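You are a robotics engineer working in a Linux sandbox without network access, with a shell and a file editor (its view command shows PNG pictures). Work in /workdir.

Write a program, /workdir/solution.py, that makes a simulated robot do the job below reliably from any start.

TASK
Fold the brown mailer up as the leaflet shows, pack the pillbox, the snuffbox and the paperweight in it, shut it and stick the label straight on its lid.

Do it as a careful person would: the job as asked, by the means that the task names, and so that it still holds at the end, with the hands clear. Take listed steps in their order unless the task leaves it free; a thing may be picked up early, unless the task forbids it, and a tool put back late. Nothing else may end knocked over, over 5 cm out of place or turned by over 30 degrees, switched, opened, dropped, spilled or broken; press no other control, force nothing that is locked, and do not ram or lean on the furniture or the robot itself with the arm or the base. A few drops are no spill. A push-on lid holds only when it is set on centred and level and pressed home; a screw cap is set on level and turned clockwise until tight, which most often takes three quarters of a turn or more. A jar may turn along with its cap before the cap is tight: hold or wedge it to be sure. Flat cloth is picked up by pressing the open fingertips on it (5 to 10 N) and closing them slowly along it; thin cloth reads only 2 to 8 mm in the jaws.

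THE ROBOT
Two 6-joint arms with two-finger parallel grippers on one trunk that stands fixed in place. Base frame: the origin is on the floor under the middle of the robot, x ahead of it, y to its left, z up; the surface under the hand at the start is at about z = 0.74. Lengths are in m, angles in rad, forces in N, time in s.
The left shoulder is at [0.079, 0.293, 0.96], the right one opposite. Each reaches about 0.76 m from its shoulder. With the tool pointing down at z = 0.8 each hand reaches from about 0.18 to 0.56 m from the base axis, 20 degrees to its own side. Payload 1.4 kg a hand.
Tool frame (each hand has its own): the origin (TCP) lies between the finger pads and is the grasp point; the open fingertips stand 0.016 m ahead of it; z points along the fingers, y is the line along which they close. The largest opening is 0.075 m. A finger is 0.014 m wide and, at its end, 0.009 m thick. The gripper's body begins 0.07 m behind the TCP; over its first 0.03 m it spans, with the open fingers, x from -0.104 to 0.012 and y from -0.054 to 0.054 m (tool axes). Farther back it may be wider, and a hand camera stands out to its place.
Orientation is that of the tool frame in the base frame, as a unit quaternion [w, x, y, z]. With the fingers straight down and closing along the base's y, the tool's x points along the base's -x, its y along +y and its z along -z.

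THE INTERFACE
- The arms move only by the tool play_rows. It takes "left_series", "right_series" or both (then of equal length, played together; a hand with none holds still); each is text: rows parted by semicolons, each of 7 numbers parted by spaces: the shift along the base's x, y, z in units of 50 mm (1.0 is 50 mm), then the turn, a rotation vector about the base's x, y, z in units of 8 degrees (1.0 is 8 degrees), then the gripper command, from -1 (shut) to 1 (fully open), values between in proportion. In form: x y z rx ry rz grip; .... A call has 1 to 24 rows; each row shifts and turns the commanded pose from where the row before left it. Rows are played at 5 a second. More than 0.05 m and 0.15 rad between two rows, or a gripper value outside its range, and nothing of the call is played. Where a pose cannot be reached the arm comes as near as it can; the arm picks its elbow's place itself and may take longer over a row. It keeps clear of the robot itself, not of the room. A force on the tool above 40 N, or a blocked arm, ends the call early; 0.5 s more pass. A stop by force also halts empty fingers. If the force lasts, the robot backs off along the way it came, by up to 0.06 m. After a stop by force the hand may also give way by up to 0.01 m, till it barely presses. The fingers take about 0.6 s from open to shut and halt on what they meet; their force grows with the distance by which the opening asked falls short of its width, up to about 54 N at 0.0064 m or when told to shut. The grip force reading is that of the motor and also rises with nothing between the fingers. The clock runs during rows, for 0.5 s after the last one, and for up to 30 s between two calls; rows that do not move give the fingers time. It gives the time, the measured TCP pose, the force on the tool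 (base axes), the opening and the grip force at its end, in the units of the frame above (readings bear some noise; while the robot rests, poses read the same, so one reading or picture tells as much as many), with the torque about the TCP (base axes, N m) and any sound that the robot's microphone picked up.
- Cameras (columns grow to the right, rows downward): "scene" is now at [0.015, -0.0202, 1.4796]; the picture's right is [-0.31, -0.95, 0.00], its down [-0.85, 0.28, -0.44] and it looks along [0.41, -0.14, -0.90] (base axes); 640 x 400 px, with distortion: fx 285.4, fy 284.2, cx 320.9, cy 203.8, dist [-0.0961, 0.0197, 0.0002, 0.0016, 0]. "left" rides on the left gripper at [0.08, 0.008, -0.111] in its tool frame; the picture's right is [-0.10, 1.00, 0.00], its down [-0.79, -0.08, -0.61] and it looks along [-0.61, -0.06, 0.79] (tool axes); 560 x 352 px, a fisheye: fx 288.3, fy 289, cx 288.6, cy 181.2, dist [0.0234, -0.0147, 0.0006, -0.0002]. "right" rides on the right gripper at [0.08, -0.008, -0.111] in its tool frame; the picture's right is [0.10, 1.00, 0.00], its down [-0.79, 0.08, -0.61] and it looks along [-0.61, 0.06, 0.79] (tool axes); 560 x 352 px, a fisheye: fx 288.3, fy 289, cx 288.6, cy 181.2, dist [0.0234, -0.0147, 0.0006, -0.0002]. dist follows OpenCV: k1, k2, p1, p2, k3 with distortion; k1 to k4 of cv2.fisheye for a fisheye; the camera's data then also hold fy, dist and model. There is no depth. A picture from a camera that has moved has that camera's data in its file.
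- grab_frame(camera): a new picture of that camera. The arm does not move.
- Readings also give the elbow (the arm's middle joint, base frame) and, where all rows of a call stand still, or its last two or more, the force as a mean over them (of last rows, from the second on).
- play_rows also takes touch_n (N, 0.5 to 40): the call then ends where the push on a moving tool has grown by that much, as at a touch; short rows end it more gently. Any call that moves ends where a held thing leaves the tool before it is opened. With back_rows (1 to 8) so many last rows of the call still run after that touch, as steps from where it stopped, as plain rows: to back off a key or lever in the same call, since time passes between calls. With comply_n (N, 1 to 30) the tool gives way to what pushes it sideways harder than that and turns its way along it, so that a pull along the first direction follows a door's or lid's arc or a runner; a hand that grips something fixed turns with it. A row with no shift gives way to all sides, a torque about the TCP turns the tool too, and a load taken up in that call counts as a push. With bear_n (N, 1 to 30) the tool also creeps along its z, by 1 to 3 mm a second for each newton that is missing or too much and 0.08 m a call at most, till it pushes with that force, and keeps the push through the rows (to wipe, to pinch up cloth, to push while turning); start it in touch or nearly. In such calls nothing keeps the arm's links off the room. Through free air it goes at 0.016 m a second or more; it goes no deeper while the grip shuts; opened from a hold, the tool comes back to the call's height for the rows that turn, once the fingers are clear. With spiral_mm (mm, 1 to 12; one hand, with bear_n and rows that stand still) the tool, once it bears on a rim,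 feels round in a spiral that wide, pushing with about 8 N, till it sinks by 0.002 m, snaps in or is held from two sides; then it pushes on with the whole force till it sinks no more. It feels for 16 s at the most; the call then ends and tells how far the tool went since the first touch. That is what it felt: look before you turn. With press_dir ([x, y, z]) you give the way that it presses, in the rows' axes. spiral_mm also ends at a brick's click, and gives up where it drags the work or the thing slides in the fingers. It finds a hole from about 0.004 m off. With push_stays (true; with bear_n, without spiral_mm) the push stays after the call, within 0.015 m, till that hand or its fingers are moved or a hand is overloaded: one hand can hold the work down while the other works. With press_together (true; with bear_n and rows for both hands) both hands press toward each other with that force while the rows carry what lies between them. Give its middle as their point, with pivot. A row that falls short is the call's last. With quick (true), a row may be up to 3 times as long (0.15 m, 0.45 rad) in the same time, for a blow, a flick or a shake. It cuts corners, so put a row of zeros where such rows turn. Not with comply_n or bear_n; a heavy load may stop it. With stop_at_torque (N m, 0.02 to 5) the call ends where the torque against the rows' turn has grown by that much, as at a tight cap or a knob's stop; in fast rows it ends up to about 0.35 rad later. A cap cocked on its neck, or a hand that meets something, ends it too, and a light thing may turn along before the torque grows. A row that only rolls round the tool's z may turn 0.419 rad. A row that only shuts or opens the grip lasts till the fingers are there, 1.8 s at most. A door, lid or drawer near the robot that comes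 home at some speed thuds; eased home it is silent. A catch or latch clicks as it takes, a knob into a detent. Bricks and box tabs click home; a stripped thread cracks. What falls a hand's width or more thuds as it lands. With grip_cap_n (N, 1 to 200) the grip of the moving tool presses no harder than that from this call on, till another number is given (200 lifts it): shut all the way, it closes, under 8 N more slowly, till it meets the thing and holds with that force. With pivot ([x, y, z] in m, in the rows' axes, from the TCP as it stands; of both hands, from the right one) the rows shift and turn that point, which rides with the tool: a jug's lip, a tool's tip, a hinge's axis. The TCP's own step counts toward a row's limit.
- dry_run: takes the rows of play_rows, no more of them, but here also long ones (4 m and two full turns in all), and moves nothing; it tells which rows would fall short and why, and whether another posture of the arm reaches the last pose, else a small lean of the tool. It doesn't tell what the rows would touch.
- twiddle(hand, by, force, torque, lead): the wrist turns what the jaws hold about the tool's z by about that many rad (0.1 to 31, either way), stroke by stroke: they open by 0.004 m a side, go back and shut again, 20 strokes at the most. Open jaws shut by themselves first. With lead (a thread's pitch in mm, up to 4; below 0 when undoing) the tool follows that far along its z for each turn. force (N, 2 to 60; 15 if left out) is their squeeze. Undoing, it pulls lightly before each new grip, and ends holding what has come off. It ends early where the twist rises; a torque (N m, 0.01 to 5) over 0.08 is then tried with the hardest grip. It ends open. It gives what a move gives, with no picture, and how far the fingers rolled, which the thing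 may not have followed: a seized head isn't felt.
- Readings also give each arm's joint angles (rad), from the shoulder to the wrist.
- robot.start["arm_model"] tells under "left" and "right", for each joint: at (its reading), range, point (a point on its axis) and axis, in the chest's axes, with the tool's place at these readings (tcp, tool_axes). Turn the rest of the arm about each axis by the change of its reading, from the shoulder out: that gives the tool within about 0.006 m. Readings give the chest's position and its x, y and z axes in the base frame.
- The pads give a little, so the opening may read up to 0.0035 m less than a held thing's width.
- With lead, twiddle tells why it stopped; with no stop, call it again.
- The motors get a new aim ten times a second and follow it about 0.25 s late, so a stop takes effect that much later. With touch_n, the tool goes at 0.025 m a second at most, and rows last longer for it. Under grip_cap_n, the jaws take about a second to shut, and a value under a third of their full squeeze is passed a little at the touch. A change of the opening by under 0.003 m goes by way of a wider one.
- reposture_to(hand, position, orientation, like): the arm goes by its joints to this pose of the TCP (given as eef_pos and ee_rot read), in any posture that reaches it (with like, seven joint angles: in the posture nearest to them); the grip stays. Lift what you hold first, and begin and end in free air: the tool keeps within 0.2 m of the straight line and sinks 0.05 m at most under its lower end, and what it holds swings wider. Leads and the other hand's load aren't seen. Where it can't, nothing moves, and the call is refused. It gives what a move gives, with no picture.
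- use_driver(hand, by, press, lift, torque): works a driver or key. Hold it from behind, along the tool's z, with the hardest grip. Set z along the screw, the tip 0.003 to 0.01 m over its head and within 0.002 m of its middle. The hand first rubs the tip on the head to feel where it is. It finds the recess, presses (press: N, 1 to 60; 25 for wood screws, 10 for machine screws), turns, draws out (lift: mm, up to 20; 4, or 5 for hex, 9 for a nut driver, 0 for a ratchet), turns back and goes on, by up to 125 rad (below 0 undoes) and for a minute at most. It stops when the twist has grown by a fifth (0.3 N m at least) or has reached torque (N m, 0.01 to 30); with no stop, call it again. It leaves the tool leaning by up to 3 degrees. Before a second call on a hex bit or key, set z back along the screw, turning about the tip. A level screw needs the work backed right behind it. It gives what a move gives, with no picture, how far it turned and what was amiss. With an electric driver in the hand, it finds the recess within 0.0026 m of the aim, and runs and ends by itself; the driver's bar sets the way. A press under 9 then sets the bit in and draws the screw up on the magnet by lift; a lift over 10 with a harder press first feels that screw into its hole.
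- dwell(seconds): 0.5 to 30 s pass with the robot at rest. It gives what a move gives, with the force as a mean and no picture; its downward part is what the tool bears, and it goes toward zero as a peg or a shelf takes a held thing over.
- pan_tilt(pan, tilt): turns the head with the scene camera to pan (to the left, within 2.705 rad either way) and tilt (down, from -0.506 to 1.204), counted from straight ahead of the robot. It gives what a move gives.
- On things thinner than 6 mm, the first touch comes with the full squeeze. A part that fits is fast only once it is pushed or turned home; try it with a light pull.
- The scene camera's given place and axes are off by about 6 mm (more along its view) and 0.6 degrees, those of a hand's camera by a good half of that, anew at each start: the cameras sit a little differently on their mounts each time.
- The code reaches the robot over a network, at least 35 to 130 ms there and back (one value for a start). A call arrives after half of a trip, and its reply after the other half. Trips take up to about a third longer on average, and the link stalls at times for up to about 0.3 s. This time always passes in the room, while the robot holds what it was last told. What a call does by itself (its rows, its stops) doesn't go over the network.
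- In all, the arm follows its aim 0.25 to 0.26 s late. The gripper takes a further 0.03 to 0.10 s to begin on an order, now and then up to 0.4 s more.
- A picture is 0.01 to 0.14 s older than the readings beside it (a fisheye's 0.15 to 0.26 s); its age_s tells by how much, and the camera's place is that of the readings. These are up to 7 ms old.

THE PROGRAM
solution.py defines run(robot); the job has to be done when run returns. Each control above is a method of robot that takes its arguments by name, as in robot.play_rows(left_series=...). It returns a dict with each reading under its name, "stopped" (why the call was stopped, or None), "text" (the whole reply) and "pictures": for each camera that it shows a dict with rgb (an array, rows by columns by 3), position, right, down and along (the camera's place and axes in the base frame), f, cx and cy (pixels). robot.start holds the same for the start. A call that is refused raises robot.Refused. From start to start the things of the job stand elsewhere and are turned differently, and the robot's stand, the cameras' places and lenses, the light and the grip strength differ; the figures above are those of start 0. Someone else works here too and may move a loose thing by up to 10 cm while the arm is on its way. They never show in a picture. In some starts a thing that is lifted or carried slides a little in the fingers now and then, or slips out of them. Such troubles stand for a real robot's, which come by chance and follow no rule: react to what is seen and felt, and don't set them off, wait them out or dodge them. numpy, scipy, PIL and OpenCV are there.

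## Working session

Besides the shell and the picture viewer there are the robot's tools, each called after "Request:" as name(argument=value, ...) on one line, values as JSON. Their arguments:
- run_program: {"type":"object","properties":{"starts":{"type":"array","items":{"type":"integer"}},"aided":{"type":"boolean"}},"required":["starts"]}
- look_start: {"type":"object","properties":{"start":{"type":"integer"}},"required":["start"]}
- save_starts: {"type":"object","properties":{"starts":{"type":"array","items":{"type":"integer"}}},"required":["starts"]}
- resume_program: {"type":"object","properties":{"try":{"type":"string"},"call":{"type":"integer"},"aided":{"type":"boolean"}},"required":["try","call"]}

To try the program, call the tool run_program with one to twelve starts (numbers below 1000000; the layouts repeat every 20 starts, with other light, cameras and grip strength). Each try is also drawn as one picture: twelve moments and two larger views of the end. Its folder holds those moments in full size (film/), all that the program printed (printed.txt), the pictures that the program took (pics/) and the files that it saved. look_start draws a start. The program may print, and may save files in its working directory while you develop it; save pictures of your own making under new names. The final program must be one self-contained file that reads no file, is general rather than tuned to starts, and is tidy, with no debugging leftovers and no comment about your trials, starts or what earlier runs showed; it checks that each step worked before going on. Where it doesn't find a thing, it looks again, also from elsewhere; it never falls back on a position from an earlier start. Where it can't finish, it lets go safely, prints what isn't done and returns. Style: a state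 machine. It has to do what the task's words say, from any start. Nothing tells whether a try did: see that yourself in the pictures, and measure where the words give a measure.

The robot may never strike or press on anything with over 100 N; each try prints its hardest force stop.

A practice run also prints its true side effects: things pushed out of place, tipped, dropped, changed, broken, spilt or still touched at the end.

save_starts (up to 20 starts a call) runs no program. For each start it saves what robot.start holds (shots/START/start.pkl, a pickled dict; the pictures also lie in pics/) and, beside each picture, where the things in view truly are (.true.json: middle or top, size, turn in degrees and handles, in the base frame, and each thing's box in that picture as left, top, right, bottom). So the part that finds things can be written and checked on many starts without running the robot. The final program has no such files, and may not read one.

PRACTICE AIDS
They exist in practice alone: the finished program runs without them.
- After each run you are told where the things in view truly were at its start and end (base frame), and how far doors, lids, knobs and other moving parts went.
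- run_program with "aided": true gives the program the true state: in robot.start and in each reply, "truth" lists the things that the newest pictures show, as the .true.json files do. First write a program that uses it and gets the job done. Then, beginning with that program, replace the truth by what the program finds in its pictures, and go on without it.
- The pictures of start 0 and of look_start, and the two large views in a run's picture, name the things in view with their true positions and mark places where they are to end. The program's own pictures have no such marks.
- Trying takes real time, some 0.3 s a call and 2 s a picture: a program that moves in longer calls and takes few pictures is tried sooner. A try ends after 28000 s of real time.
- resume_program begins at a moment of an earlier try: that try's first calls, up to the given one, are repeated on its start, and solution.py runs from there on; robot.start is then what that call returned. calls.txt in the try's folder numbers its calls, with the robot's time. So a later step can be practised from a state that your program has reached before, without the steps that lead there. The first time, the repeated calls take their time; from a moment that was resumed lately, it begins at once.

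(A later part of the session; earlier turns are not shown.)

```bash
cd /workdir; cat src/h_lid.py src/k_job.py
```

```text
# ------------------------------------------------------------------ the lid

LID_HEIGHT, LID_LENGTH = LID_U - WALL_U + CARD / 2, TUCK_U - LID_U
WING_TOP = 151
SQUEEZE = [(0, 34, -20, 35, 38, 0, 0), (2, 55, -9, 35, 30, 0, 2), (6, 75, 4, 35, 20, 0, 5), (12, 95, 18, 35, 7, 0, 7), (17, 108, 25, 33, 0, 0, 8),
           (17, 130, 27, 30, 0, 0, 7), (17, 150, 28, 28, 0, 0, 5)]
LOWER = [(20, 122, 28, 28, 0, 0, 4), (35, 120, 28, 28, 0, 0.5, 5), (50, 120, 28, 28, 0, 0.5, 5), (62, 119, 28, 27, 0, 0.5, 5), (70, 117, 28, 26, 0, 0.5, 5)]
PRESS_HOME = [(75, 58, 28, 24, 0, 0, 5), (83, 18, 27, 22, 0, 0, 6), (90, -10, 26, 20, 0, 0, 10)]


def drag_box(rig, box, goal):
    """Pinch the folded box by its front wall and slide it to the goal."""
    point, att, step = np.array([-WALL_U - 2, 10, 30]), (90, 0, 30), box.step_to(goal)
    first, last, above = Side(box, 'right'), Side(goal, 'right'), np.array([0, 28, 50])
    rows = rig.swing('right', first.pose(point + 2 * above, att), 0.04)
    rig.play({'right': rows + rig.line('right', [first.pose(point, att)], after=rows[-1])})
    rig.grip('right', 0)
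    way = [Side(box.nudged(step * share), 'right').pose(point, att) for share in np.linspace(0, 1, 5)[1:]]
    rig.move('right', way, 0.06, 20)
    rig.move('right', [last.leg(point, att, gap=20), last.leg(point + 1.5 * above, att)])


def block_box(rig, side):
    """Stand a fingertip against the front end of a side wall, so that the box cannot turn that way."""
    att = (0, -20, 35)
    point = np.array([-36, OUTER_V + CARD / 2 + side.reach(att, -EY) - 1, 28])
    rows = rig.swing(side.hand, side.pose(point + (0, 50, 60), att), 0)
    rig.play({side.hand: rows + rig.line(side.hand, [side.pose(point + 12 * EY, att), side.pose(point, att)], after=rows[-1])})


def unblock_box(rig, side):
    rig.play({side.hand: let_up(rig, side.hand, side.vector((0, 60, 50)) * MM)})


def fold_wing(rig, side, back):
    """Pinch a wing of the upright lid and turn it far in, so that it springs back to square."""
    wall = Flap((WALL_U, WING_V, CARD / 2), EX, 108)
    wing, lean = Flap(wall.point(back), EY, 27, -EX), 48

    def leg(angle, gap=0, drawn=0):
        pose = side.pose(wing.point(angle), tilted(90 - angle, lean)) * Pose((0, 0, -drawn * MM))
        return Leg(pose, gap * MM, np.r_[0, 0, 0, 0.15 * side.sign * EZ * (angle > 100)])

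    start = leg(0, 36, 50)
    rows = rig.swing(side.hand, leg(0, 36, 90).pose, start.gap)
    rig.play({side.hand: rows + rig.line(side.hand, [start, leg(0, 36)], after=rows[-1])})
    rig.move(side.hand, [leg(0)])
    rig.grip(side.hand, 0)
    rig.move(side.hand, [leg(angle) for angle in np.linspace(0, WING_TOP, 12)[1:]], spin=40)
    rig.robot.dwell(seconds=5)
    rig.move(side.hand, [leg(angle) for angle in np.linspace(WING_TOP, 92, 5)[1:]], spin=40)
    rig.move(side.hand, [leg(89, 24), leg(89, 24, 50)])


def fold_tuck(rig, side, back):
    """Pinch the tuck down to its hinge and bend it forwards."""
    hinge = Flap((WALL_U, 35, CARD / 2), EX, TUCK_U - WALL_U).point(back)
    tuck, first = Flap(hinge, EZ, 8, -EX), back - 90

    def leg(angle, gap, radius=8, give=0.0):
        push = np.array([2.5, 0, -6]) * (gap == 0) * np.clip(angle / 15, 0, 1) * give
        return side.leg(tuck.point(angle, radius), (90, 0, 22, -angle), push, gap)

    start = leg(first + 8, 44, 66)
    rows = rig.swing(side.hand, start.pose.shifted(side.vector((-20, 40, 10)) * MM), start.gap)
    rig.play({side.hand: rows + rig.line(side.hand, [start, leg(first + 8, 44)], after=rows[-1])})
    rig.move(side.hand, [leg(first + 4, 0)], 0.02)
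    rig.grip(side.hand, 0)
    rig.move(side.hand, [leg(angle, 0, give=1) for angle in (20, 40, 60, 80)], spin=30)
    rig.robot.dwell(seconds=4)
    rig.move(side.hand, [leg(60, 0, give=0.4), leg(45, 0)], spin=30)
    rig.grip(side.hand, 0.03)
    rig.move(side.hand, [leg(45, 30, 70)])


def tuck_flap(lid, w):
    """The tuck, with the lid at this angle from the upright."""
    flap = Flap((WALL_U + 1, w, LID_HEIGHT), EZ, LID_LENGTH, -EX)
    return Flap(flap.point(lid), flap.radial(lid), 50, flap.radial(lid + 90))


def straddle(side, lid, tuck, back, ahead, clear, ahead_push, down):
    """One fingertip on the lid, `back` from its front edge and `clear` of it, and the other on the tuck, `ahead` of that edge."""
    flap = tuck_flap(lid, 5)
    rear, front = flap.point(0, -back, CARD / 2 + clear), flap.point(tuck, ahead, CARD / 2)
    u, _, z = rear - front
    return side.leg((rear + front) / 2, (90, 0, 42, np.degrees(np.arctan2(-z, u))), (ahead_push, 0, -down), np.hypot(u, z))


def shut_lid(rig, side):
    """Straddle the lid's front edge with the jaws, crease the tuck, steer it in behind the front wall and press the lid home."""
    first = straddle(side, *SQUEEZE[0])
    rows = rig.swing(side.hand, first.pose.shifted(side.vector((0, 25, 25)) * MM), first.gap)
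    rig.play({side.hand: rows + rig.line(side.hand, [first], after=rows[-1])})
    rig.move(side.hand, [straddle(side, *key) for key in SQUEEZE[1:5]], 0.05)
    rig.move(side.hand, [straddle(side, *key) for key in SQUEEZE[5:]], 0.03, 15)
    rig.robot.dwell(seconds=4)
    rig.move(side.hand, [straddle(side, *key) for key in LOWER[:2]], 0.05)
    rig.move(side.hand, [straddle(side, *key) for key in LOWER[2:]], 0.05)
    low = straddle(side, *LOWER[-1])
    for more in (3, 6, 9):
        if rig.tip(side.hand).p[2] > low.pose.p[2] + 0.003:
            rig.move(side.hand, [low._replace(push=low.push - more * np.r_[EZ, 0, 0, 0])])
    rig.move(side.hand, [straddle(side, *key) for key in PRESS_HOME], 0.05)
    rig.robot.dwell(seconds=5)
    rig.play({side.hand: let_up(rig, side.hand, 0.06 * EZ)})


# -------------------------------------------------------- the state machine

FOLDING_X, BOXING_X, SHUTTING_X, LABELLING_YAW = 0.30, 0.412, 0.385, 30
FEEDER_REACH = 0.315
STRIP = ('outer', 'top', 'inner')


class Job:
    """Each state checks its goal against the latest survey, acts if it isn't met, and names the next state."""

    def __init__(self, robot):
        self.rig = Rig(robot)
        self.eyes = Eyes(self.rig)
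        self.attempts = Counter()
        self.to_do = ['fold the mailer', 'pack the things', 'shut the mailer', 'stick the label']
        self.mailer, self.label, self.hold, self.middle = None, None, None, 0.0
        self.spots, self.locked, self.straightened = {}, set(), False

    def run(self, state=None):
        state = state or self.find_blank
        while state:
            state = state()

    def attempt(self, what, most):
        self.attempts[what] += 1
        if self.attempts[what] > most:
            raise Failure(f'could not {what}')

    def survey(self, expected=None):
        """Look at the mailer again; `expected` names the hinges that were just worked on, with their likely angles."""
        self.mailer = self.eyes.survey(self.mailer, expected or {})

    def site(self, x, yaw=0):
        return Pose.level(x, self.middle, yaw)

    def border(self):
        return max(self.middle, self.mailer.pose.p[1] - 0.01)

    def stands_at(self, goal, along=0.012, across=0.02, turned=4):
        step = goal.step_to(self.mailer.pose)
        return abs(step[0]) < along and abs(step[1]) < across and abs(np.degrees(step[5])) < turned

    # ------------------------------------------------------- getting ready

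    def find_blank(self):
        self.attempt('find the flat mailer', 4)
        park(self.rig)
        blank = self.eyes.find_blank(self.attempts['find the flat mailer'])
        if blank is None:
            return self.find_blank
        self.mailer = Mailer(blank)
        return self.calibrate

    def calibrate(self):
        for hand in HANDS:
            if not self.rig.arms[hand].sightings:
                self.attempt(f'calibrate the {hand} hand', 3)
                calibrate_hand(self.rig, hand, self.mailer.pose)
                park(self.rig)
                blank = self.eyes.find_blank(1)
                if blank is None or np.linalg.norm(blank.step_to(self.mailer.pose)[[0, 1, 5]] * (1, 1, 0.2)) > 0.004:
                    self.rig.arms[hand].forget()
                    return self.find_blank
                return self.calibrate
        return self.find_label

    def find_label(self):
        self.attempt('find the label', 4)
        self.label = self.eyes.find_label(self.attempts['find the label'])
        if self.label is None:
            return self.find_label
        self.rig.feeder = self.label * Pose((0.0453, 0, -FEEDER_SIZE[2] / 2))
        self.middle = max(0.0, self.rig.feeder.apply(lattice((-60, 60), (-59, 59), 0))[:, 1].max() + FEEDER_REACH)
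        return self.clear_table

    def clear_table(self):
        """Set aside the things that stand where the mailer is to be folded."""
        self.spots = self.eyes.find_things(self.mailer)
        crowding = [name for name, spot in self.spots.items() if in_the_way(spot.p, self.border())]
        if not crowding:
            self.survey()
            return self.centre_blank
        self.attempt('clear the table', 9)
        self.shift_thing(max(crowding, key=lambda name: self.spots[name].p[1]))
        return self.clear_table

    def take_thing(self, name, packing):
        """Pick a thing up after a close look at it, and tell how it is held."""
        others = [spot.p for other, spot in self.spots.items() if other != name]
        for _ in range(3):
            grasp = choose_grasp(self.rig, name, self.spots[name], others, packing)
            if grasp is None:
                return None
            before, spot = self.spots[name], self.eyes.look_closely(name, self.spots[name], grasp)
            if spot is None:
                return None
            self.spots[name] = spot
            if np.linalg.norm(spot.p - before.p) < 0.008:
                grasp = choose_grasp(self.rig, name, spot, others, packing) if name == 'snuffbox' else grasp
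                return grasp if grasp and pick(self.rig, spot.p, grasp) else None
        return None

    def shift_thing(self, name):
        grasp = self.take_thing(name, False)
        if grasp:
            goal = choose_aside(self.rig, name, grasp, self.border(), [spot.p for other, spot in self.spots.items() if other != name])
            carry(self.rig, grasp, [goal.shifted(0.036 * EZ), goal])
        self.rig.move('left', [self.rig.aimed('left') * Pose((0, 0, -0.04))], 0.12)

    def centre_blank(self):
        if self.stands_at(self.site(FOLDING_X + 0.004)):
            return self.lift_back_wall
        self.attempt('slide the blank into place', 5)
        drag_blank(self.rig, self.mailer.pose, self.site(FOLDING_X + 0.002), FLAT_HOLDS)
        self.survey()
        return self.centre_blank

    # --------------------------------------------------------------- folding

    def lift_back_wall(self):
        if self.mailer['back'] > 16:
            return self.raise_back_wall
        self.attempt('lift the back wall', 6)
        lift_back(self.rig, self.mailer)
        self.survey({'back': 26, 'lid': 0, 'right wing': 0})
        return self.centre_blank if self.mailer['back'] < 4 else self.lift_back_wall

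    def raise_back_wall(self):
        if self.mailer['back'] > 74:
            return self.make_room
        self.attempt('raise the back wall', 4)
        press_back(self.rig, self.mailer)
        self.survey({'back': 85, 'lid': 0, 'tuck': 0, 'left back ear': -20, 'right back ear': -20})
        return self.raise_back_wall

    def make_room(self):
        """Move the mailer away from the robot, so that a hand fits in front of it."""
        goal = self.site(BOXING_X)
        if self.stands_at(goal, 0.014, 0.025, 6):
            return self.lift_front_wall
        self.attempt('push the mailer away', 4)
        drag_blank(self.rig, self.mailer.pose, goal, STRIP_HOLDS)
        self.survey()
        return self.make_room

    def lift_front_wall(self):
        if self.mailer['front'] > 36:
            return self.raise_front_wall
        self.attempt('lift the front wall', 4)
        lift_front(self.rig, self.mailer)
        self.survey({'front': 50, 'back': self.mailer['back']})
        return self.make_room if self.mailer['front'] < 4 else self.lift_front_wall

    def raise_front_wall(self):
        if self.mailer['front'] > 77:
            return self.fold_ears
        self.attempt('raise the front wall', 4)
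        press_front(self.rig, self.mailer)
        self.survey({'front': 86, 'left front ear': -15, 'right front ear': -15})
        return self.raise_front_wall

    def fold_ears(self):
        for hand in ('right', 'left'):
            walls = [wall for wall in ('back', 'front') if self.mailer[f'{hand} {wall} ear'] < 74]
            if walls:
                self.attempt(f'fold the {hand} ears', 4)
                fold_ears(self.rig, self.mailer, hand, walls)
                self.survey({f'{hand} {wall} ear': 86 for wall in walls})
                return self.fold_ears
        return self.fold_sides

    def fold_sides(self):
        hand = next((hand for hand in ('right', 'left') if hand not in self.locked), None)
        if hand is None:
            self.to_do.remove('fold the mailer')
            return self.pack_things
        rig, side, strip = self.rig, self.mailer.side(hand), [f'{hand} {name}' for name in STRIP]
        outer, top, inner = (self.mailer[name] for name in strip)
        self.attempt(f'roll in the {hand} wall', 10)
        hold_floor(rig, self.mailer.side(OTHER[hand]))
        if not self.straightened:
            self.straightened = True
            nudge_walls(rig, side, self.mailer['back'])
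            expected = {'front': 87, 'back': 88}
        elif outer > 24:
            roll_side(rig, side, top + inner > 80)
            lock_side(rig, side)
            self.survey(dict(zip(strip, (90, 86, 94))))
            if self.mailer[strip[0]] > 82 and self.mailer[strip[1]] + self.mailer[strip[2]] > 165:
                self.locked.add(hand)
            return self.fold_sides
        elif 2 * outer + top + inner > 8:
            raise_side(rig, side)
            expected = dict(zip(strip, (42, 23, 2)))
        else:
            crease_side(rig, side)
            expected = dict(zip(strip, (1, 18, 2)))
        leave_floor(rig, self.mailer.side(OTHER[hand]))
        self.survey(expected)
        return self.fold_sides

    # --------------------------------------------------------------- packing

    def pack_things(self):
        if not self.stands_at(self.site(BOXING_X), 0.02, 0.03, 8):
            self.attempt('set the box straight for packing', 4)
            drag_box(self.rig, self.mailer.pose, self.site(BOXING_X))
            self.survey()
            return self.pack_things
        self.spots = self.eyes.find_things(self.mailer)
        left_out = [name for name, spot in self.spots.items() if not inside(spot.p, self.mailer.pose)]
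        if not left_out:
            self.to_do.remove('pack the things')
            return self.place_box
        name = left_out[0]
        self.attempt(f'pack the {name}', 6)
        if choose_grasp(self.rig, name, self.spots[name], [self.spots[other].p for other in left_out[1:]], True):
            grasp = self.take_thing(name, True)
            if grasp:
                pack(self.rig, name, grasp, self.mailer.pose)
        else:
            self.shift_thing(name)
        self.survey()
        return self.pack_things

    # -------------------------------------------------------------- shutting

    def place_box(self):
        goal = Pose.level(SHUTTING_X, max(0.0, self.middle - 0.09), 0)
        if self.stands_at(goal, 0.012, 0.02, 5):
            return self.fold_wings
        self.attempt('set the box straight for shutting', 6)
        drag_box(self.rig, self.mailer.pose, goal)
        self.survey()
        return self.place_box

    def fold_wings(self):
        for hand in HANDS:
            if self.mailer[f'{hand} wing'] < 60:
                self.attempt(f'fold the {hand} wing', 3)
                block_box(self.rig, self.mailer.side(OTHER[hand]))
                fold_wing(self.rig, self.mailer.side(hand), self.mailer['back'] + self.mailer['lid'] / 2)
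                unblock_box(self.rig, self.mailer.side(OTHER[hand]))
                self.survey({f'{hand} wing': 86, 'lid': self.mailer['lid']})
                return self.fold_wings
        return self.fold_tuck

    def fold_tuck(self):
        if self.mailer['tuck'] > 32:
            return self.shut_lid
        self.attempt('fold the tuck', 3)
        fold_tuck(self.rig, self.mailer.side('right'), self.mailer['back'] + self.mailer['lid'] * 0.65)
        self.survey({'tuck': 50, 'lid': self.mailer['lid']})
        return self.fold_tuck

    def shut_lid(self):
        if self.mailer['back'] + self.mailer['lid'] > 175:
            self.to_do.remove('shut the mailer')
            return self.turn_box
        self.attempt('shut the lid', 3)
        shut_lid(self.rig, self.mailer.side('right'))
        self.survey({'lid': 90, 'tuck': 88})
        return self.shut_lid

    # ------------------------------------------------------------- labelling

    def turn_box(self):
        goal = Pose.level(0.415, 0, LABELLING_YAW)
        if self.stands_at(goal):
            return self.take_label
        self.attempt('turn the box for the label', 4)
        slide_box(self.rig, self.mailer.pose, goal)
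        self.survey()
        return self.turn_box

    def take_label(self):
        self.attempt('take the label', 4)
        park(self.rig)
        self.label = self.eyes.look_at_label(self.label)
        self.hold = choose_hold(self.rig, self.label, self.mailer.pose)
        if self.hold is None:
            raise Failure('could not reach the label')
        take_label(self.rig, self.label, self.hold)
        return self.stick_label

    def stick_label(self):
        rig, box = self.rig, self.mailer.pose
        rig.play({'right': rig.swing('right', label_pose(label_place(box), self.hold._replace(pitch=LAY_PITCH), 8, 70))})
        lay_label(rig, box, self.hold)
        rig.play({'right': rig.swing('right', PARK['right'])})
        press_label(rig, box)
        self.survey()
        self.to_do.remove('stick the label')
        park(rig)
        return None
```

```bash
cd /workdir; wc -l src/*.py; cat src/a_base.py src/b_rig.py
```

```text
  330 src/a_base.py
  179 src/b_rig.py
   66 src/c0_model.py
   89 src/c_blank.py
   40 src/d_calib.py
  110 src/e_moves.py
  148 src/f_walls.py
  143 src/g_sides.py
  108 src/h_lid.py
  100 src/i_things.py
   89 src/j_label.py
   39 src/j_zeyes.py
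  297 src/k_job.py
 1738 total
"""Fold a roll-end mailer, pack three things in it, shut it and label it."""
import re
from collections import Counter, namedtuple

import cv2
import numpy as np
from scipy.ndimage import gaussian_filter, map_coordinates
from scipy.optimize import least_squares
from scipy.spatial.transform import Rotation

TABLE_Z = 0.74
MM = 0.001
HANDS = ('left', 'right')
SIDE = {'left': 1, 'right': -1}
OTHER = {'left': 'right', 'right': 'left'}
EX, EY, EZ = np.eye(3)


class Failure(Exception):
    """A step that could not be done."""


# ---------------------------------------------------------------- geometry

def unit(v):
    v = np.asarray(v, float)
    return v / np.linalg.norm(v, axis=-1, keepdims=True)


def turn(vector):
    """Rotation matrix of a rotation vector."""
    return cv2.Rodrigues(np.asarray(vector, float))[0]


def turn_vector(matrix):
    return Rotation.from_matrix(matrix).as_rotvec()


def about(axis, degrees):
    return turn(np.asarray(axis, float) * np.radians(degrees))


def sind(degrees):
    return np.sin(np.radians(degrees))


def cosd(degrees):
    return np.cos(np.radians(degrees))


def wrap(degrees, period=360.0):
    return (degrees + period / 2) % period - period / 2


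class Pose:
    """A rigid placement: position p and axes R (columns)."""

    def __init__(self, p=(0, 0, 0), R=np.eye(3)):
        self.p = np.array(p, float)
        self.R = np.array(R, float)

    @classmethod
    def level(cls, x, y, yaw, z=TABLE_Z):
        return cls((x, y, z), about(EZ, yaw))

    @property
    def yaw(self):
        return float(np.degrees(np.arctan2(self.R[1, 0], self.R[0, 0])))

    def __mul__(self, other):
        return Pose(self.p + self.R @ other.p, self.R @ other.R)

    def inverse(self):
        return Pose(-self.R.T @ self.p, self.R.T)

    def apply(self, points):
        return np.asarray(points, float) @ self.R.T + self.p

    def local(self, points):
        return (np.asarray(points, float) - self.p) @ self.R

    def nudged(self, step):
        """Shifted by step[:3] and turned by step[3:], both in the outer axes."""
        return Pose(self.p + step[:3], turn(step[3:6]) @ self.R)

    def shifted(self, shift):
        return Pose(self.p + shift, self.R)

    def step_to(self, other):
        return np.r_[other.p - self.p, turn_vector(other.R @ self.R.T)]


DOWN = np.diag([-1.0, 1.0, -1.0])


def attitude(yaw=0.0, lean=0.0, towards=0.0):
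    """Tool axes: fingers down, turned by yaw, then the hand leaned over towards a bearing."""
    return about((-sind(towards), cosd(towards), 0), lean) @ about(EZ, yaw) @ DOWN


# -------------------------------------------------------------------- arms

JOINTS = [0, 1, 3, 4, 5, 6]
TIP = Pose((0, 0, 0.016))
OPENING = 0.075
LEAST_ELBOW = 0.38
LINK_MASS = np.array([1.3, 1.0, 0.5, 0.4, 0.7])
JOINT_FLEX = np.array([0, 0.0005, 0, 0.009, 0.004, 0])
JOINT_PLAY = np.array([0, 0, 0, 0.0011, 0.002, 0.0008])
ERROR_SPREAD = np.r_[[0.015] * 3, [0.015] * 3, 0.02, 0.015, 0.015, 0.07, 0.035, 0.035, [0.001] * 3, [0.005] * 3]


def lattice(xs, ys, zs):
    return np.array(np.meshgrid(xs, ys, zs)).reshape(3, -1).T * MM


HAND_HULL = np.vstack([lattice(np.linspace(-104, 12, 5), (-54, 0, 54), (-86, -116)), lattice((62, 98), (-22, 22), (-108, -146)),
                       lattice((-77, -44, -11), (-33, 0, 33), (-145, -170, -210))])
FINGER_HULL = np.vstack([lattice((-6, 6), (0, 7), 0), lattice((-22, -8, 7), (0, 8), -21), lattice((-42, -17, 9), (0, 16), -45),
                         lattice((-72, -30, 11), (0, 28), -80)])
TRUNK_X, TRUNK_Z = 0.165, 0.855


def finger_hull(gap):
    one = FINGER_HULL + gap / 2 * EY
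    return np.vstack([one, one * (1, -1, 1)])


class Arm:
    """One arm's kinematics, as read and as it really is. All poses are those of the fingertips."""

    def __init__(self, hand, start):
        model, chest = start['arm_model'][hand], np.array(start['chest position'])
        self.hand = hand
        self.home = np.array(model['at'])[JOINTS]
        self.limits = np.array(model['range'])[JOINTS]
        self.points = np.array(model['point'])[JOINTS] + chest
        self.axes = unit(np.array(model['axis'])[JOINTS])
        axes = Rotation.from_matrix(np.array(model['tool_axes']).T).as_matrix()
        self.home_tip = Pose(np.array(model['tcp']) + chest, axes) * TIP
        self.given_mount = self.home_tip.inverse() * picture_pose(start['pictures'][hand])
        self.forget()

    def forget(self):
        self.mount = self.given_mount
        self.errors = np.zeros(len(ERROR_SPREAD))
        self.sightings = []

    def chain(self, q):
        """Tip pose, joint points and joint axes of the ideal arm."""
        R, t = np.eye(3), np.zeros(3)
        points, axes = np.empty((6, 3)), np.empty((6, 3))
        for j in range(6):
            points[j], axes[j] = R @ self.points[j] + t, R @ self.axes[j]
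            R = R @ turn(self.axes[j] * (q[j] - self.home[j]))
            t = points[j] - R @ self.points[j]
        return Pose(t, R) * self.home_tip, points, axes

    def read_pose(self, q):
        return self.chain(q)[0]

    def sag(self, q):
        """How far the joints give under the arm's own weight."""
        tip, points, axes = self.chain(q)
        centres = np.vstack([(points[1:-1] + points[2:]) / 2, tip.apply((-0.04, 0, -0.126))])
        torque = np.zeros(6)
        for j in range(1, 6):
            lever = LINK_MASS[j - 1:] @ (centres[j - 1:] - points[j])
            torque[j] = 9.81 * (axes[j, 1] * lever[0] - axes[j, 0] * lever[1])
        return JOINT_FLEX * torque + JOINT_PLAY * np.tanh(torque / 0.05)

    def true_pose(self, q, errors=None, sag=None):
        e = self.errors if errors is None else errors
        tilt = turn(e[3:6])
        base = Pose(e[:3] + self.points[0] - tilt @ self.points[0], tilt)
        sag = self.sag(q) if sag is None else sag
        return base * self.read_pose(q + e[6:12] + sag) * Pose(e[12:15], turn(e[15:18]))

    def solve(self, goal, q, true=True, margin=0.02):
        """Joint readings that put the tip at the goal, and what is left over (m).

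        At a joint's limit, the tip's place goes before its attitude.
        """
        q, low, high = np.array(q, float), self.limits[:, 0] + margin, self.limits[:, 1] - margin
        if true:
            low[2] = LEAST_ELBOW
        for _ in range(40):
            tip, points, axes = self.chain(q)
            miss = (self.true_pose(q) if true else tip).step_to(goal)
            J, free = np.vstack([np.cross(axes, tip.p - points).T, axes.T]), np.ones(6, bool)
            while True:
                weight = np.repeat([1, 0.15 if free.all() else 0.025], 3)
                A = weight[:, None] * J * free
                step = np.linalg.solve(A.T @ A + 1e-5 * np.eye(6), A.T @ (weight * miss))
                halted = free & ((q <= low) & (step < 0) | (q >= high) & (step > 0))
                if not halted.any():
                    break
                free &= ~halted
            if np.abs(step).max() < 5e-5:
                break
            q = np.clip(q + step * min(1.0, 0.4 / np.abs(step).max()), low, high)
        return q, float(np.linalg.norm(miss * np.repeat([1, 0.012], 3)))

    def room(self, pose):
        """How far (m) the hand is, at this pose, from the joints' limits, the robot's trunk and the table."""
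        q, miss = self.solve(pose, self.home)
        hull = self.read_pose(q).apply(HAND_HULL)
        joints = min(np.min(q - self.limits[:, 0]), np.min(self.limits[:, 1] - q), q[2] - LEAST_ELBOW)
        return min(0.12 * joints - 10 * miss, np.maximum(hull[:, 0] - TRUNK_X, hull[:, 2] - TRUNK_Z).min(),
                   pose.apply(HAND_HULL)[:, 2].min() - TABLE_Z - 0.004)

    def calibrate(self):
        """Fit the arm's errors to all camera poses that were measured so far."""
        sags = [self.sag(q) for q, _, _ in self.sightings]

        def residuals(errors):
            parts = [errors / ERROR_SPREAD]
            for (q, camera, weight), sag in zip(self.sightings, sags):
                parts.append(weight @ camera.step_to(self.true_pose(q, errors, sag) * self.mount))
            return np.concatenate(parts)

        fit = least_squares(residuals, self.errors, x_scale=ERROR_SPREAD, max_nfev=8)
        self.errors = fit.x
        return np.sqrt(np.mean(fit.fun[len(ERROR_SPREAD):].reshape(-1, 6) ** 2, axis=1))


# ----------------------------------------------------------------- cameras

def picture_pose(picture):
    axes = np.array([picture['right'], picture['down'], picture['along']]).T
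    return Pose(picture['position'], Rotation.from_matrix(axes).as_matrix())


class View:
    """A picture with its lens and the pose of its camera."""

    def __init__(self, picture, pose, name):
        self.rgb = np.asarray(picture['rgb'])
        self.height, self.width = self.rgb.shape[:2]
        self.focal = np.array([picture['f'], picture.get('fy', picture['f'])], float)
        self.centre = np.array([picture['cx'], picture['cy']], float) - 0.5
        self.dist = np.array(picture.get('dist', np.zeros(5)), float)
        self.fisheye = picture.get('model') == 'fisheye'
        self.pose, self.name = pose, name
        self.hidden = np.zeros((self.height, self.width), bool)
        smooth = gaussian_filter(self.rgb.astype(np.float32), (0.5, 0.5, 0))
        self.light = smooth.sum(axis=2) + 12
        self.warmth = smooth[..., 0] - smooth[..., 1]
        self.red = self.warmth / self.light
        self.yellow = (smooth[..., 1] - smooth[..., 2]) / self.light
        self.card = (self.red > 0.025) & (self.red < 0.17) & (self.yellow > 0.03) & (self.yellow < 0.2)
        self.table = (self.red < -0.05) & (self.yellow < 0.13)

    def project(self, points, pose=None):
        X = (pose or self.pose).local(points)
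        d = self.dist
        if self.fisheye:
            r = np.hypot(X[..., 0], X[..., 1]) + 1e-12
            angle = np.arctan2(r, X[..., 2])
            a2 = angle * angle
            xy = X[..., :2] * (angle * (1 + a2 * (d[0] + a2 * (d[1] + a2 * (d[2] + a2 * d[3])))) / r)[..., None]
        else:
            z = np.maximum(X[..., 2], 1e-3)
            a, b = X[..., 0] / z, X[..., 1] / z
            r2 = np.minimum(a * a + b * b, 4)
            k = 1 + r2 * (d[0] + r2 * (d[1] + r2 * d[4]))
            xy = np.stack([a * k + 2 * d[2] * a * b + d[3] * (r2 + 2 * a * a),
                           b * k + d[2] * (r2 + 2 * b * b) + 2 * d[3] * a * b], axis=-1)
        return xy * self.focal + self.centre

    def rays(self, pixels):
        K = np.array([[self.focal[0], 0, self.centre[0]], [0, self.focal[1], self.centre[1]], [0, 0, 1]])
        undistort = cv2.fisheye.undistortPoints if self.fisheye else cv2.undistortPoints
        xy = undistort(np.asarray(pixels, float).reshape(-1, 1, 2), K, self.dist).reshape(-1, 2)
        return unit(np.c_[xy, np.ones(len(xy))]) @ self.pose.R.T

    def on_level(self, pixels, z):
        """Where the rays of these pixels meet the level plane at height z."""
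        rays = self.rays(pixels)
        return self.pose.p + rays * ((z - self.pose.p[2]) / rays[:, 2])[:, None]

    def sample(self, image, pixels, outside=0.0):
        return map_coordinates(np.asarray(image, np.float32), [pixels[..., 1], pixels[..., 0]], order=1, cval=outside)

    def normals(self, points, tangents, pose=None):
        """Pixels of edge points, and the unit normals of their edges in the picture."""
        pixels = self.project(points, pose)
        along = self.project(points + 1e-4 * tangents, pose) - pixels
        along /= np.linalg.norm(along, axis=1, keepdims=True) + 1e-12
        return pixels, np.c_[along[:, 1], -along[:, 0]]


def finger_outline():
    """Points and tangents of the open fingers' outline as a hand's own camera sees it."""
    corner, knee = np.array([5.1, 3.5, 0]), np.array([7.1, 5.6, -21])
    edges = [(corner, knee, np.linspace(0.2, 0.9, 12)),
             (corner * (1, 0, 1), corner, np.linspace(0.35, 0.65, 4)),
             (np.array([-29.4, 0, -34]), np.array([-8, 0, -4]), np.linspace(0, 1, 12))]
    points = np.vstack([a + t[:, None] * (b - a) for a, b, t in edges]) * MM + (0, OPENING / 2, 0)
    tangents = np.vstack([np.tile(unit(b - a), (len(t), 1)) for a, b, t in edges])
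    return np.vstack([points, points * (1, -1, 1)]), np.vstack([tangents, tangents * (-1, 1, -1)])


def fit_mount(views, given):
    """The camera's real place on its hand, from where the dark open fingers show in its pictures."""
    view = views[0]
    contrast = np.mean([v.rgb.mean(axis=2) + 2.0 * np.ptp(v.rgb, axis=2) for v in views], axis=0)
    contrast = gaussian_filter(contrast, 0.6)
    points, tangents = finger_outline()
    _, normals = view.normals(points, tangents, given)

    def score(step):
        pixels = view.project(points, given.nudged(step))
        rise = view.sample(contrast, pixels + 2 * normals) - view.sample(contrast, pixels - 2 * normals)
        return np.clip(rise, -30, 30).sum()

    step = max((np.r_[given.R @ (a, b, c) * MM, 0, 0, 0] for a in np.arange(-9, 9.1, 1)
                for b in np.arange(-9, 9.1, 1.5) for c in np.arange(-15, 15.1, 3)), key=score)
    spread = np.r_[[0.004] * 3, [0.005] * 3]
    for reach in (4, 3, 2):
        pixels, normals = view.normals(points, tangents, given.nudged(step))
        offsets = np.arange(-reach - 1, reach + 1.01, 0.25)
        profile = view.sample(contrast, pixels[:, None] + offsets[:, None] * normals[:, None])
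        rise = profile[:, 8:] - profile[:, :-8]
        found = pixels + normals * offsets[rise.argmax(axis=1) + 4][:, None]
        weight = (rise.max(axis=1) > 8) / 0.7
        step = least_squares(
            lambda s: np.r_[((view.project(points, given.nudged(s)) - found) * normals).sum(axis=1) * weight, s / spread],
            step, loss='soft_l1', x_scale=spread).x
    return given.nudged(step)


# ------------------------------------------------------------------ motion

ROW_TIME = 0.2
ROWS_PER_CALL = 24
JOINT_STIFFNESS = np.array([80, 80, 80, 10, 14, 10.0])
JOINT_DRAG = np.array([0.004, 0.005, 0.004, 0.005, 0.005, 0.004])
MOST_LEAD = 0.22
NO_PUSH = np.zeros(6)
FEEDER_SIZE = np.array([120, 118, 75]) * MM

Leg = namedtuple('Leg', 'pose gap push', defaults=(None, None))
Row = namedtuple('Row', 'joints gap push')


class Rig:
    """Moves the two hands through true poses and takes pictures with true camera poses.

    The joints are soft, so a wanted push is turned into a command that lies beyond the wanted place.
    """

    def __init__(self, robot):
        self.robot = robot
        self.reply = robot.start
        self.arms = {hand: Arm(hand, robot.start) for hand in HANDS}
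        self.row = {hand: Row(self.arms[hand].home, OPENING, NO_PUSH) for hand in HANDS}
        self.command = {hand: self.arms[hand].home for hand in HANDS}
        self.heading = {hand: np.zeros(6) for hand in HANDS}
        self.scene_error = Pose()
        self.feeder = None
        self.clicks = 0

    def joints(self, hand):
        arm = self.arms[hand]
        w, x, y, z = self.reply[hand + '_ee_rot']
        tip = Pose(self.reply[hand + '_eef_pos'], Rotation.from_quat([x, y, z, w]).as_matrix()) * TIP
        return arm.solve(tip, np.array(self.reply[hand + '_joint angles'])[JOINTS], true=False, margin=-0.1)[0]

    def tip(self, hand):
        """Where the fingertips are."""
        return self.arms[hand].true_pose(self.joints(hand))

    def aimed(self, hand):
        """Where the fingertips are meant to be."""
        return self.arms[hand].true_pose(self.row[hand].joints)

    def opening(self, hand):
        return self.reply[hand + '_finger_gap']

    def room(self, hand, poses):
        """The least room (m) that a hand has at these poses, the label feeder included."""
        hull = self.feeder.local(np.vstack([pose.apply(np.vstack([HAND_HULL, finger_hull(0)])) for pose in poses]))
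        return min((np.abs(hull) - FEEDER_SIZE / 2).max(axis=1).min(), *(self.arms[hand].room(pose) for pose in poses))

    def line(self, hand, legs, speed=0.08, spin=35.0, after=None, least=1):
        """Rows along straight legs, each a Pose or a Leg."""
        arm, last, rows = self.arms[hand], after or self.row[hand], []
        here = arm.true_pose(last.joints)
        for leg in legs:
            goal, gap, push = leg if isinstance(leg, Leg) else Leg(leg)
            goal = goal or here
            gap = last.gap if gap is None else gap
            push = last.push if push is None else np.asarray(push, float)
            step, q = here.step_to(goal), last.joints
            seconds = max(np.linalg.norm(step[:3]) / speed, np.degrees(np.linalg.norm(step[3:])) / spin,
                          np.linalg.norm(push[:3] - last.push[:3]) / 20)
            count = max(least, int(np.ceil(seconds / ROW_TIME - 1e-6)))
            for share in np.arange(1, count + 1) / count:
                q, miss = arm.solve(here.nudged(step * share), q)
                if miss > 0.002:
                    raise Failure(f'the {hand} hand cannot reach {goal.p.round(3)}')
                rows.append(Row(q, last.gap + (gap - last.gap) * share, last.push + (push - last.push) * share))
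            here, last = goal, rows[-1]
        return rows

    def together(self, legs, speed=0.08):
        """Rows for {hand: legs} in which the hands end each leg at the same time."""
        rows = {hand: [self.row[hand]] for hand in legs}
        for pair in zip(*legs.values()):
            count = max(len(self.line(hand, [leg], speed, after=rows[hand][-1])) for hand, leg in zip(legs, pair))
            for hand, leg in zip(legs, pair):
                rows[hand] += self.line(hand, [leg], speed, after=rows[hand][-1], least=count)
        return {hand: rows[hand][1:] for hand in legs}

    def swing(self, hand, goal, gap=None, after=None):
        """Rows that take the hand to the goal by turning all joints evenly."""
        arm, before = self.arms[hand], after or self.row[hand]
        first = before.joints
        last, miss = arm.solve(goal, first)
        if miss > 0.0001:
            last, miss = min((last, miss), arm.solve(goal, arm.home), key=lambda found: found[1])
        if miss > 0.002:
            raise Failure(f'the {hand} hand cannot reach {goal.p.round(3)}')
        poses = [arm.read_pose(first + (last - first) * t) for t in np.linspace(0, 1, 9)]
        steps = np.array([a.step_to(b) for a, b in zip(poses, poses[1:])]) * 8
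        count = int(max(np.linalg.norm(steps[:, :3], axis=1).max() / 0.035,
                        np.linalg.norm(steps[:, 3:], axis=1).max() / 0.12)) + 1
        gap = before.gap if gap is None else gap
        return [Row(first + (last - first) * k / count, gap, NO_PUSH) for k in range(1, count + 1)]

    def steps(self, hand, rows):
        """The joint commands for the rows, and the steps of the tool pose and gripper commands that give them."""
        arm, commands, steps = self.arms[hand], [], []
        for row in rows:
            tip, points, axes = arm.chain(row.joints)
            self.heading[hand] = np.clip(self.heading[hand] + (row.joints - self.row[hand].joints) / 0.003, -1, 1)
            lead = np.c_[np.cross(axes, tip.p - points), axes] @ row.push / JOINT_STIFFNESS
            command = row.joints + lead / max(1.0, np.abs(lead).max() / MOST_LEAD) + self.heading[hand] * JOINT_DRAG
            command = np.clip(command, arm.limits[:, 0] + 0.012, arm.limits[:, 1] - 0.012)
            here, there = (arm.read_pose(q) * TIP.inverse() for q in (self.command[hand], command))
            steps.append(np.r_[here.step_to(there), np.clip(2 * row.gap / OPENING - 1, -1, 1)])
            commands.append(command)
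            self.row[hand], self.command[hand] = row, command
        return commands, steps

    def play(self, rows, carrying=False, **options):
        """Play {hand: rows} together. Tells whether all of them were played.

        The robot stops when something leaves a hand; unless that hand was carrying it, the rows go on.
        """
        length = max(len(r) for r in rows.values())
        rows = {hand: r + [r[-1]] * (length - len(r)) for hand, r in rows.items()}
        commands, steps = zip(*(self.steps(hand, r) for hand, r in rows.items()))
        steps = np.array(steps)
        size = np.maximum(np.linalg.norm(steps[..., :3], axis=2) / 0.048, np.linalg.norm(steps[..., 3:6], axis=2) / 0.145)
        parts = size.max(axis=0).astype(int) + 1
        steps[..., :6] /= parts[:, None] * np.repeat([0.05, np.radians(8)], 3)
        steps, source = np.repeat(steps, parts, axis=1), np.repeat(np.arange(length), parts)
        for first in range(0, steps.shape[1], ROWS_PER_CALL):
            series = {hand + '_series': '; '.join(' '.join(f'{n:.5f}' for n in step) for step in part)
                      for hand, part in zip(rows, steps[:, first:first + ROWS_PER_CALL])}
            self.reply = self.robot.play_rows(**series, **options)
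            self.clicks += 'click' in self.reply['text']
            short = re.search(r'out of reach.*?row (\d+)', self.reply['text'])
            if self.reply['stopped']:
                left = re.search(r'row (\d+).*left the tool', self.reply['stopped'])
                idle = {hand: [self.row[hand]] for hand in HANDS if self.row[hand].push.any()}
                for hand in HANDS:
                    self.settle(hand)
                if left and not carrying:
                    last = source[first + int(left.group(1)) - 1]
                    return self.play(idle | {hand: r[min(last + 1, length - 1):] for hand, r in rows.items()}, length - last < 2, **options)
                return False
            if short:
                last = source[first + int(short.group(1)) - 1]
                for hand, command in zip(rows, commands):
                    self.row[hand], self.command[hand] = rows[hand][last], command[last]
                return False
        return True

    def settle(self, hand):
        """After a stop, command the pose that the hand has, so that the command is known again."""
        q = self.command[hand] = self.joints(hand)
        self.row[hand] = Row(q, self.row[hand].gap, NO_PUSH)
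        try:
            self.reply = self.robot.reposture_to(hand=hand, position=self.reply[hand + '_eef_pos'], orientation=self.reply[hand + '_ee_rot'],
                                                 like=self.reply[hand + '_joint angles'])
        except self.robot.Refused:
            pass

    def move(self, hand, legs, speed=0.08, spin=35.0, **options):
        return self.play({hand: self.line(hand, legs, speed, spin)}, **options)

    def grip(self, hand, gap, **options):
        return self.play({hand: [self.row[hand]._replace(gap=gap)]}, **options)

    def look(self, camera, steady=False):
        if steady:
            self.grip(camera, self.row[camera].gap)
        picture = self.robot.grab_frame(camera=camera)['pictures'][camera]
        given = picture_pose(picture)
        if camera == 'scene':
            return View(picture, given * self.scene_error, camera)
        arm = self.arms[camera]
        q = arm.solve(given * arm.given_mount.inverse(), self.joints(camera), true=False, margin=-0.1)[0]
        view = View(picture, arm.true_pose(q) * arm.mount, camera)
        view.joints = q
        return view
```

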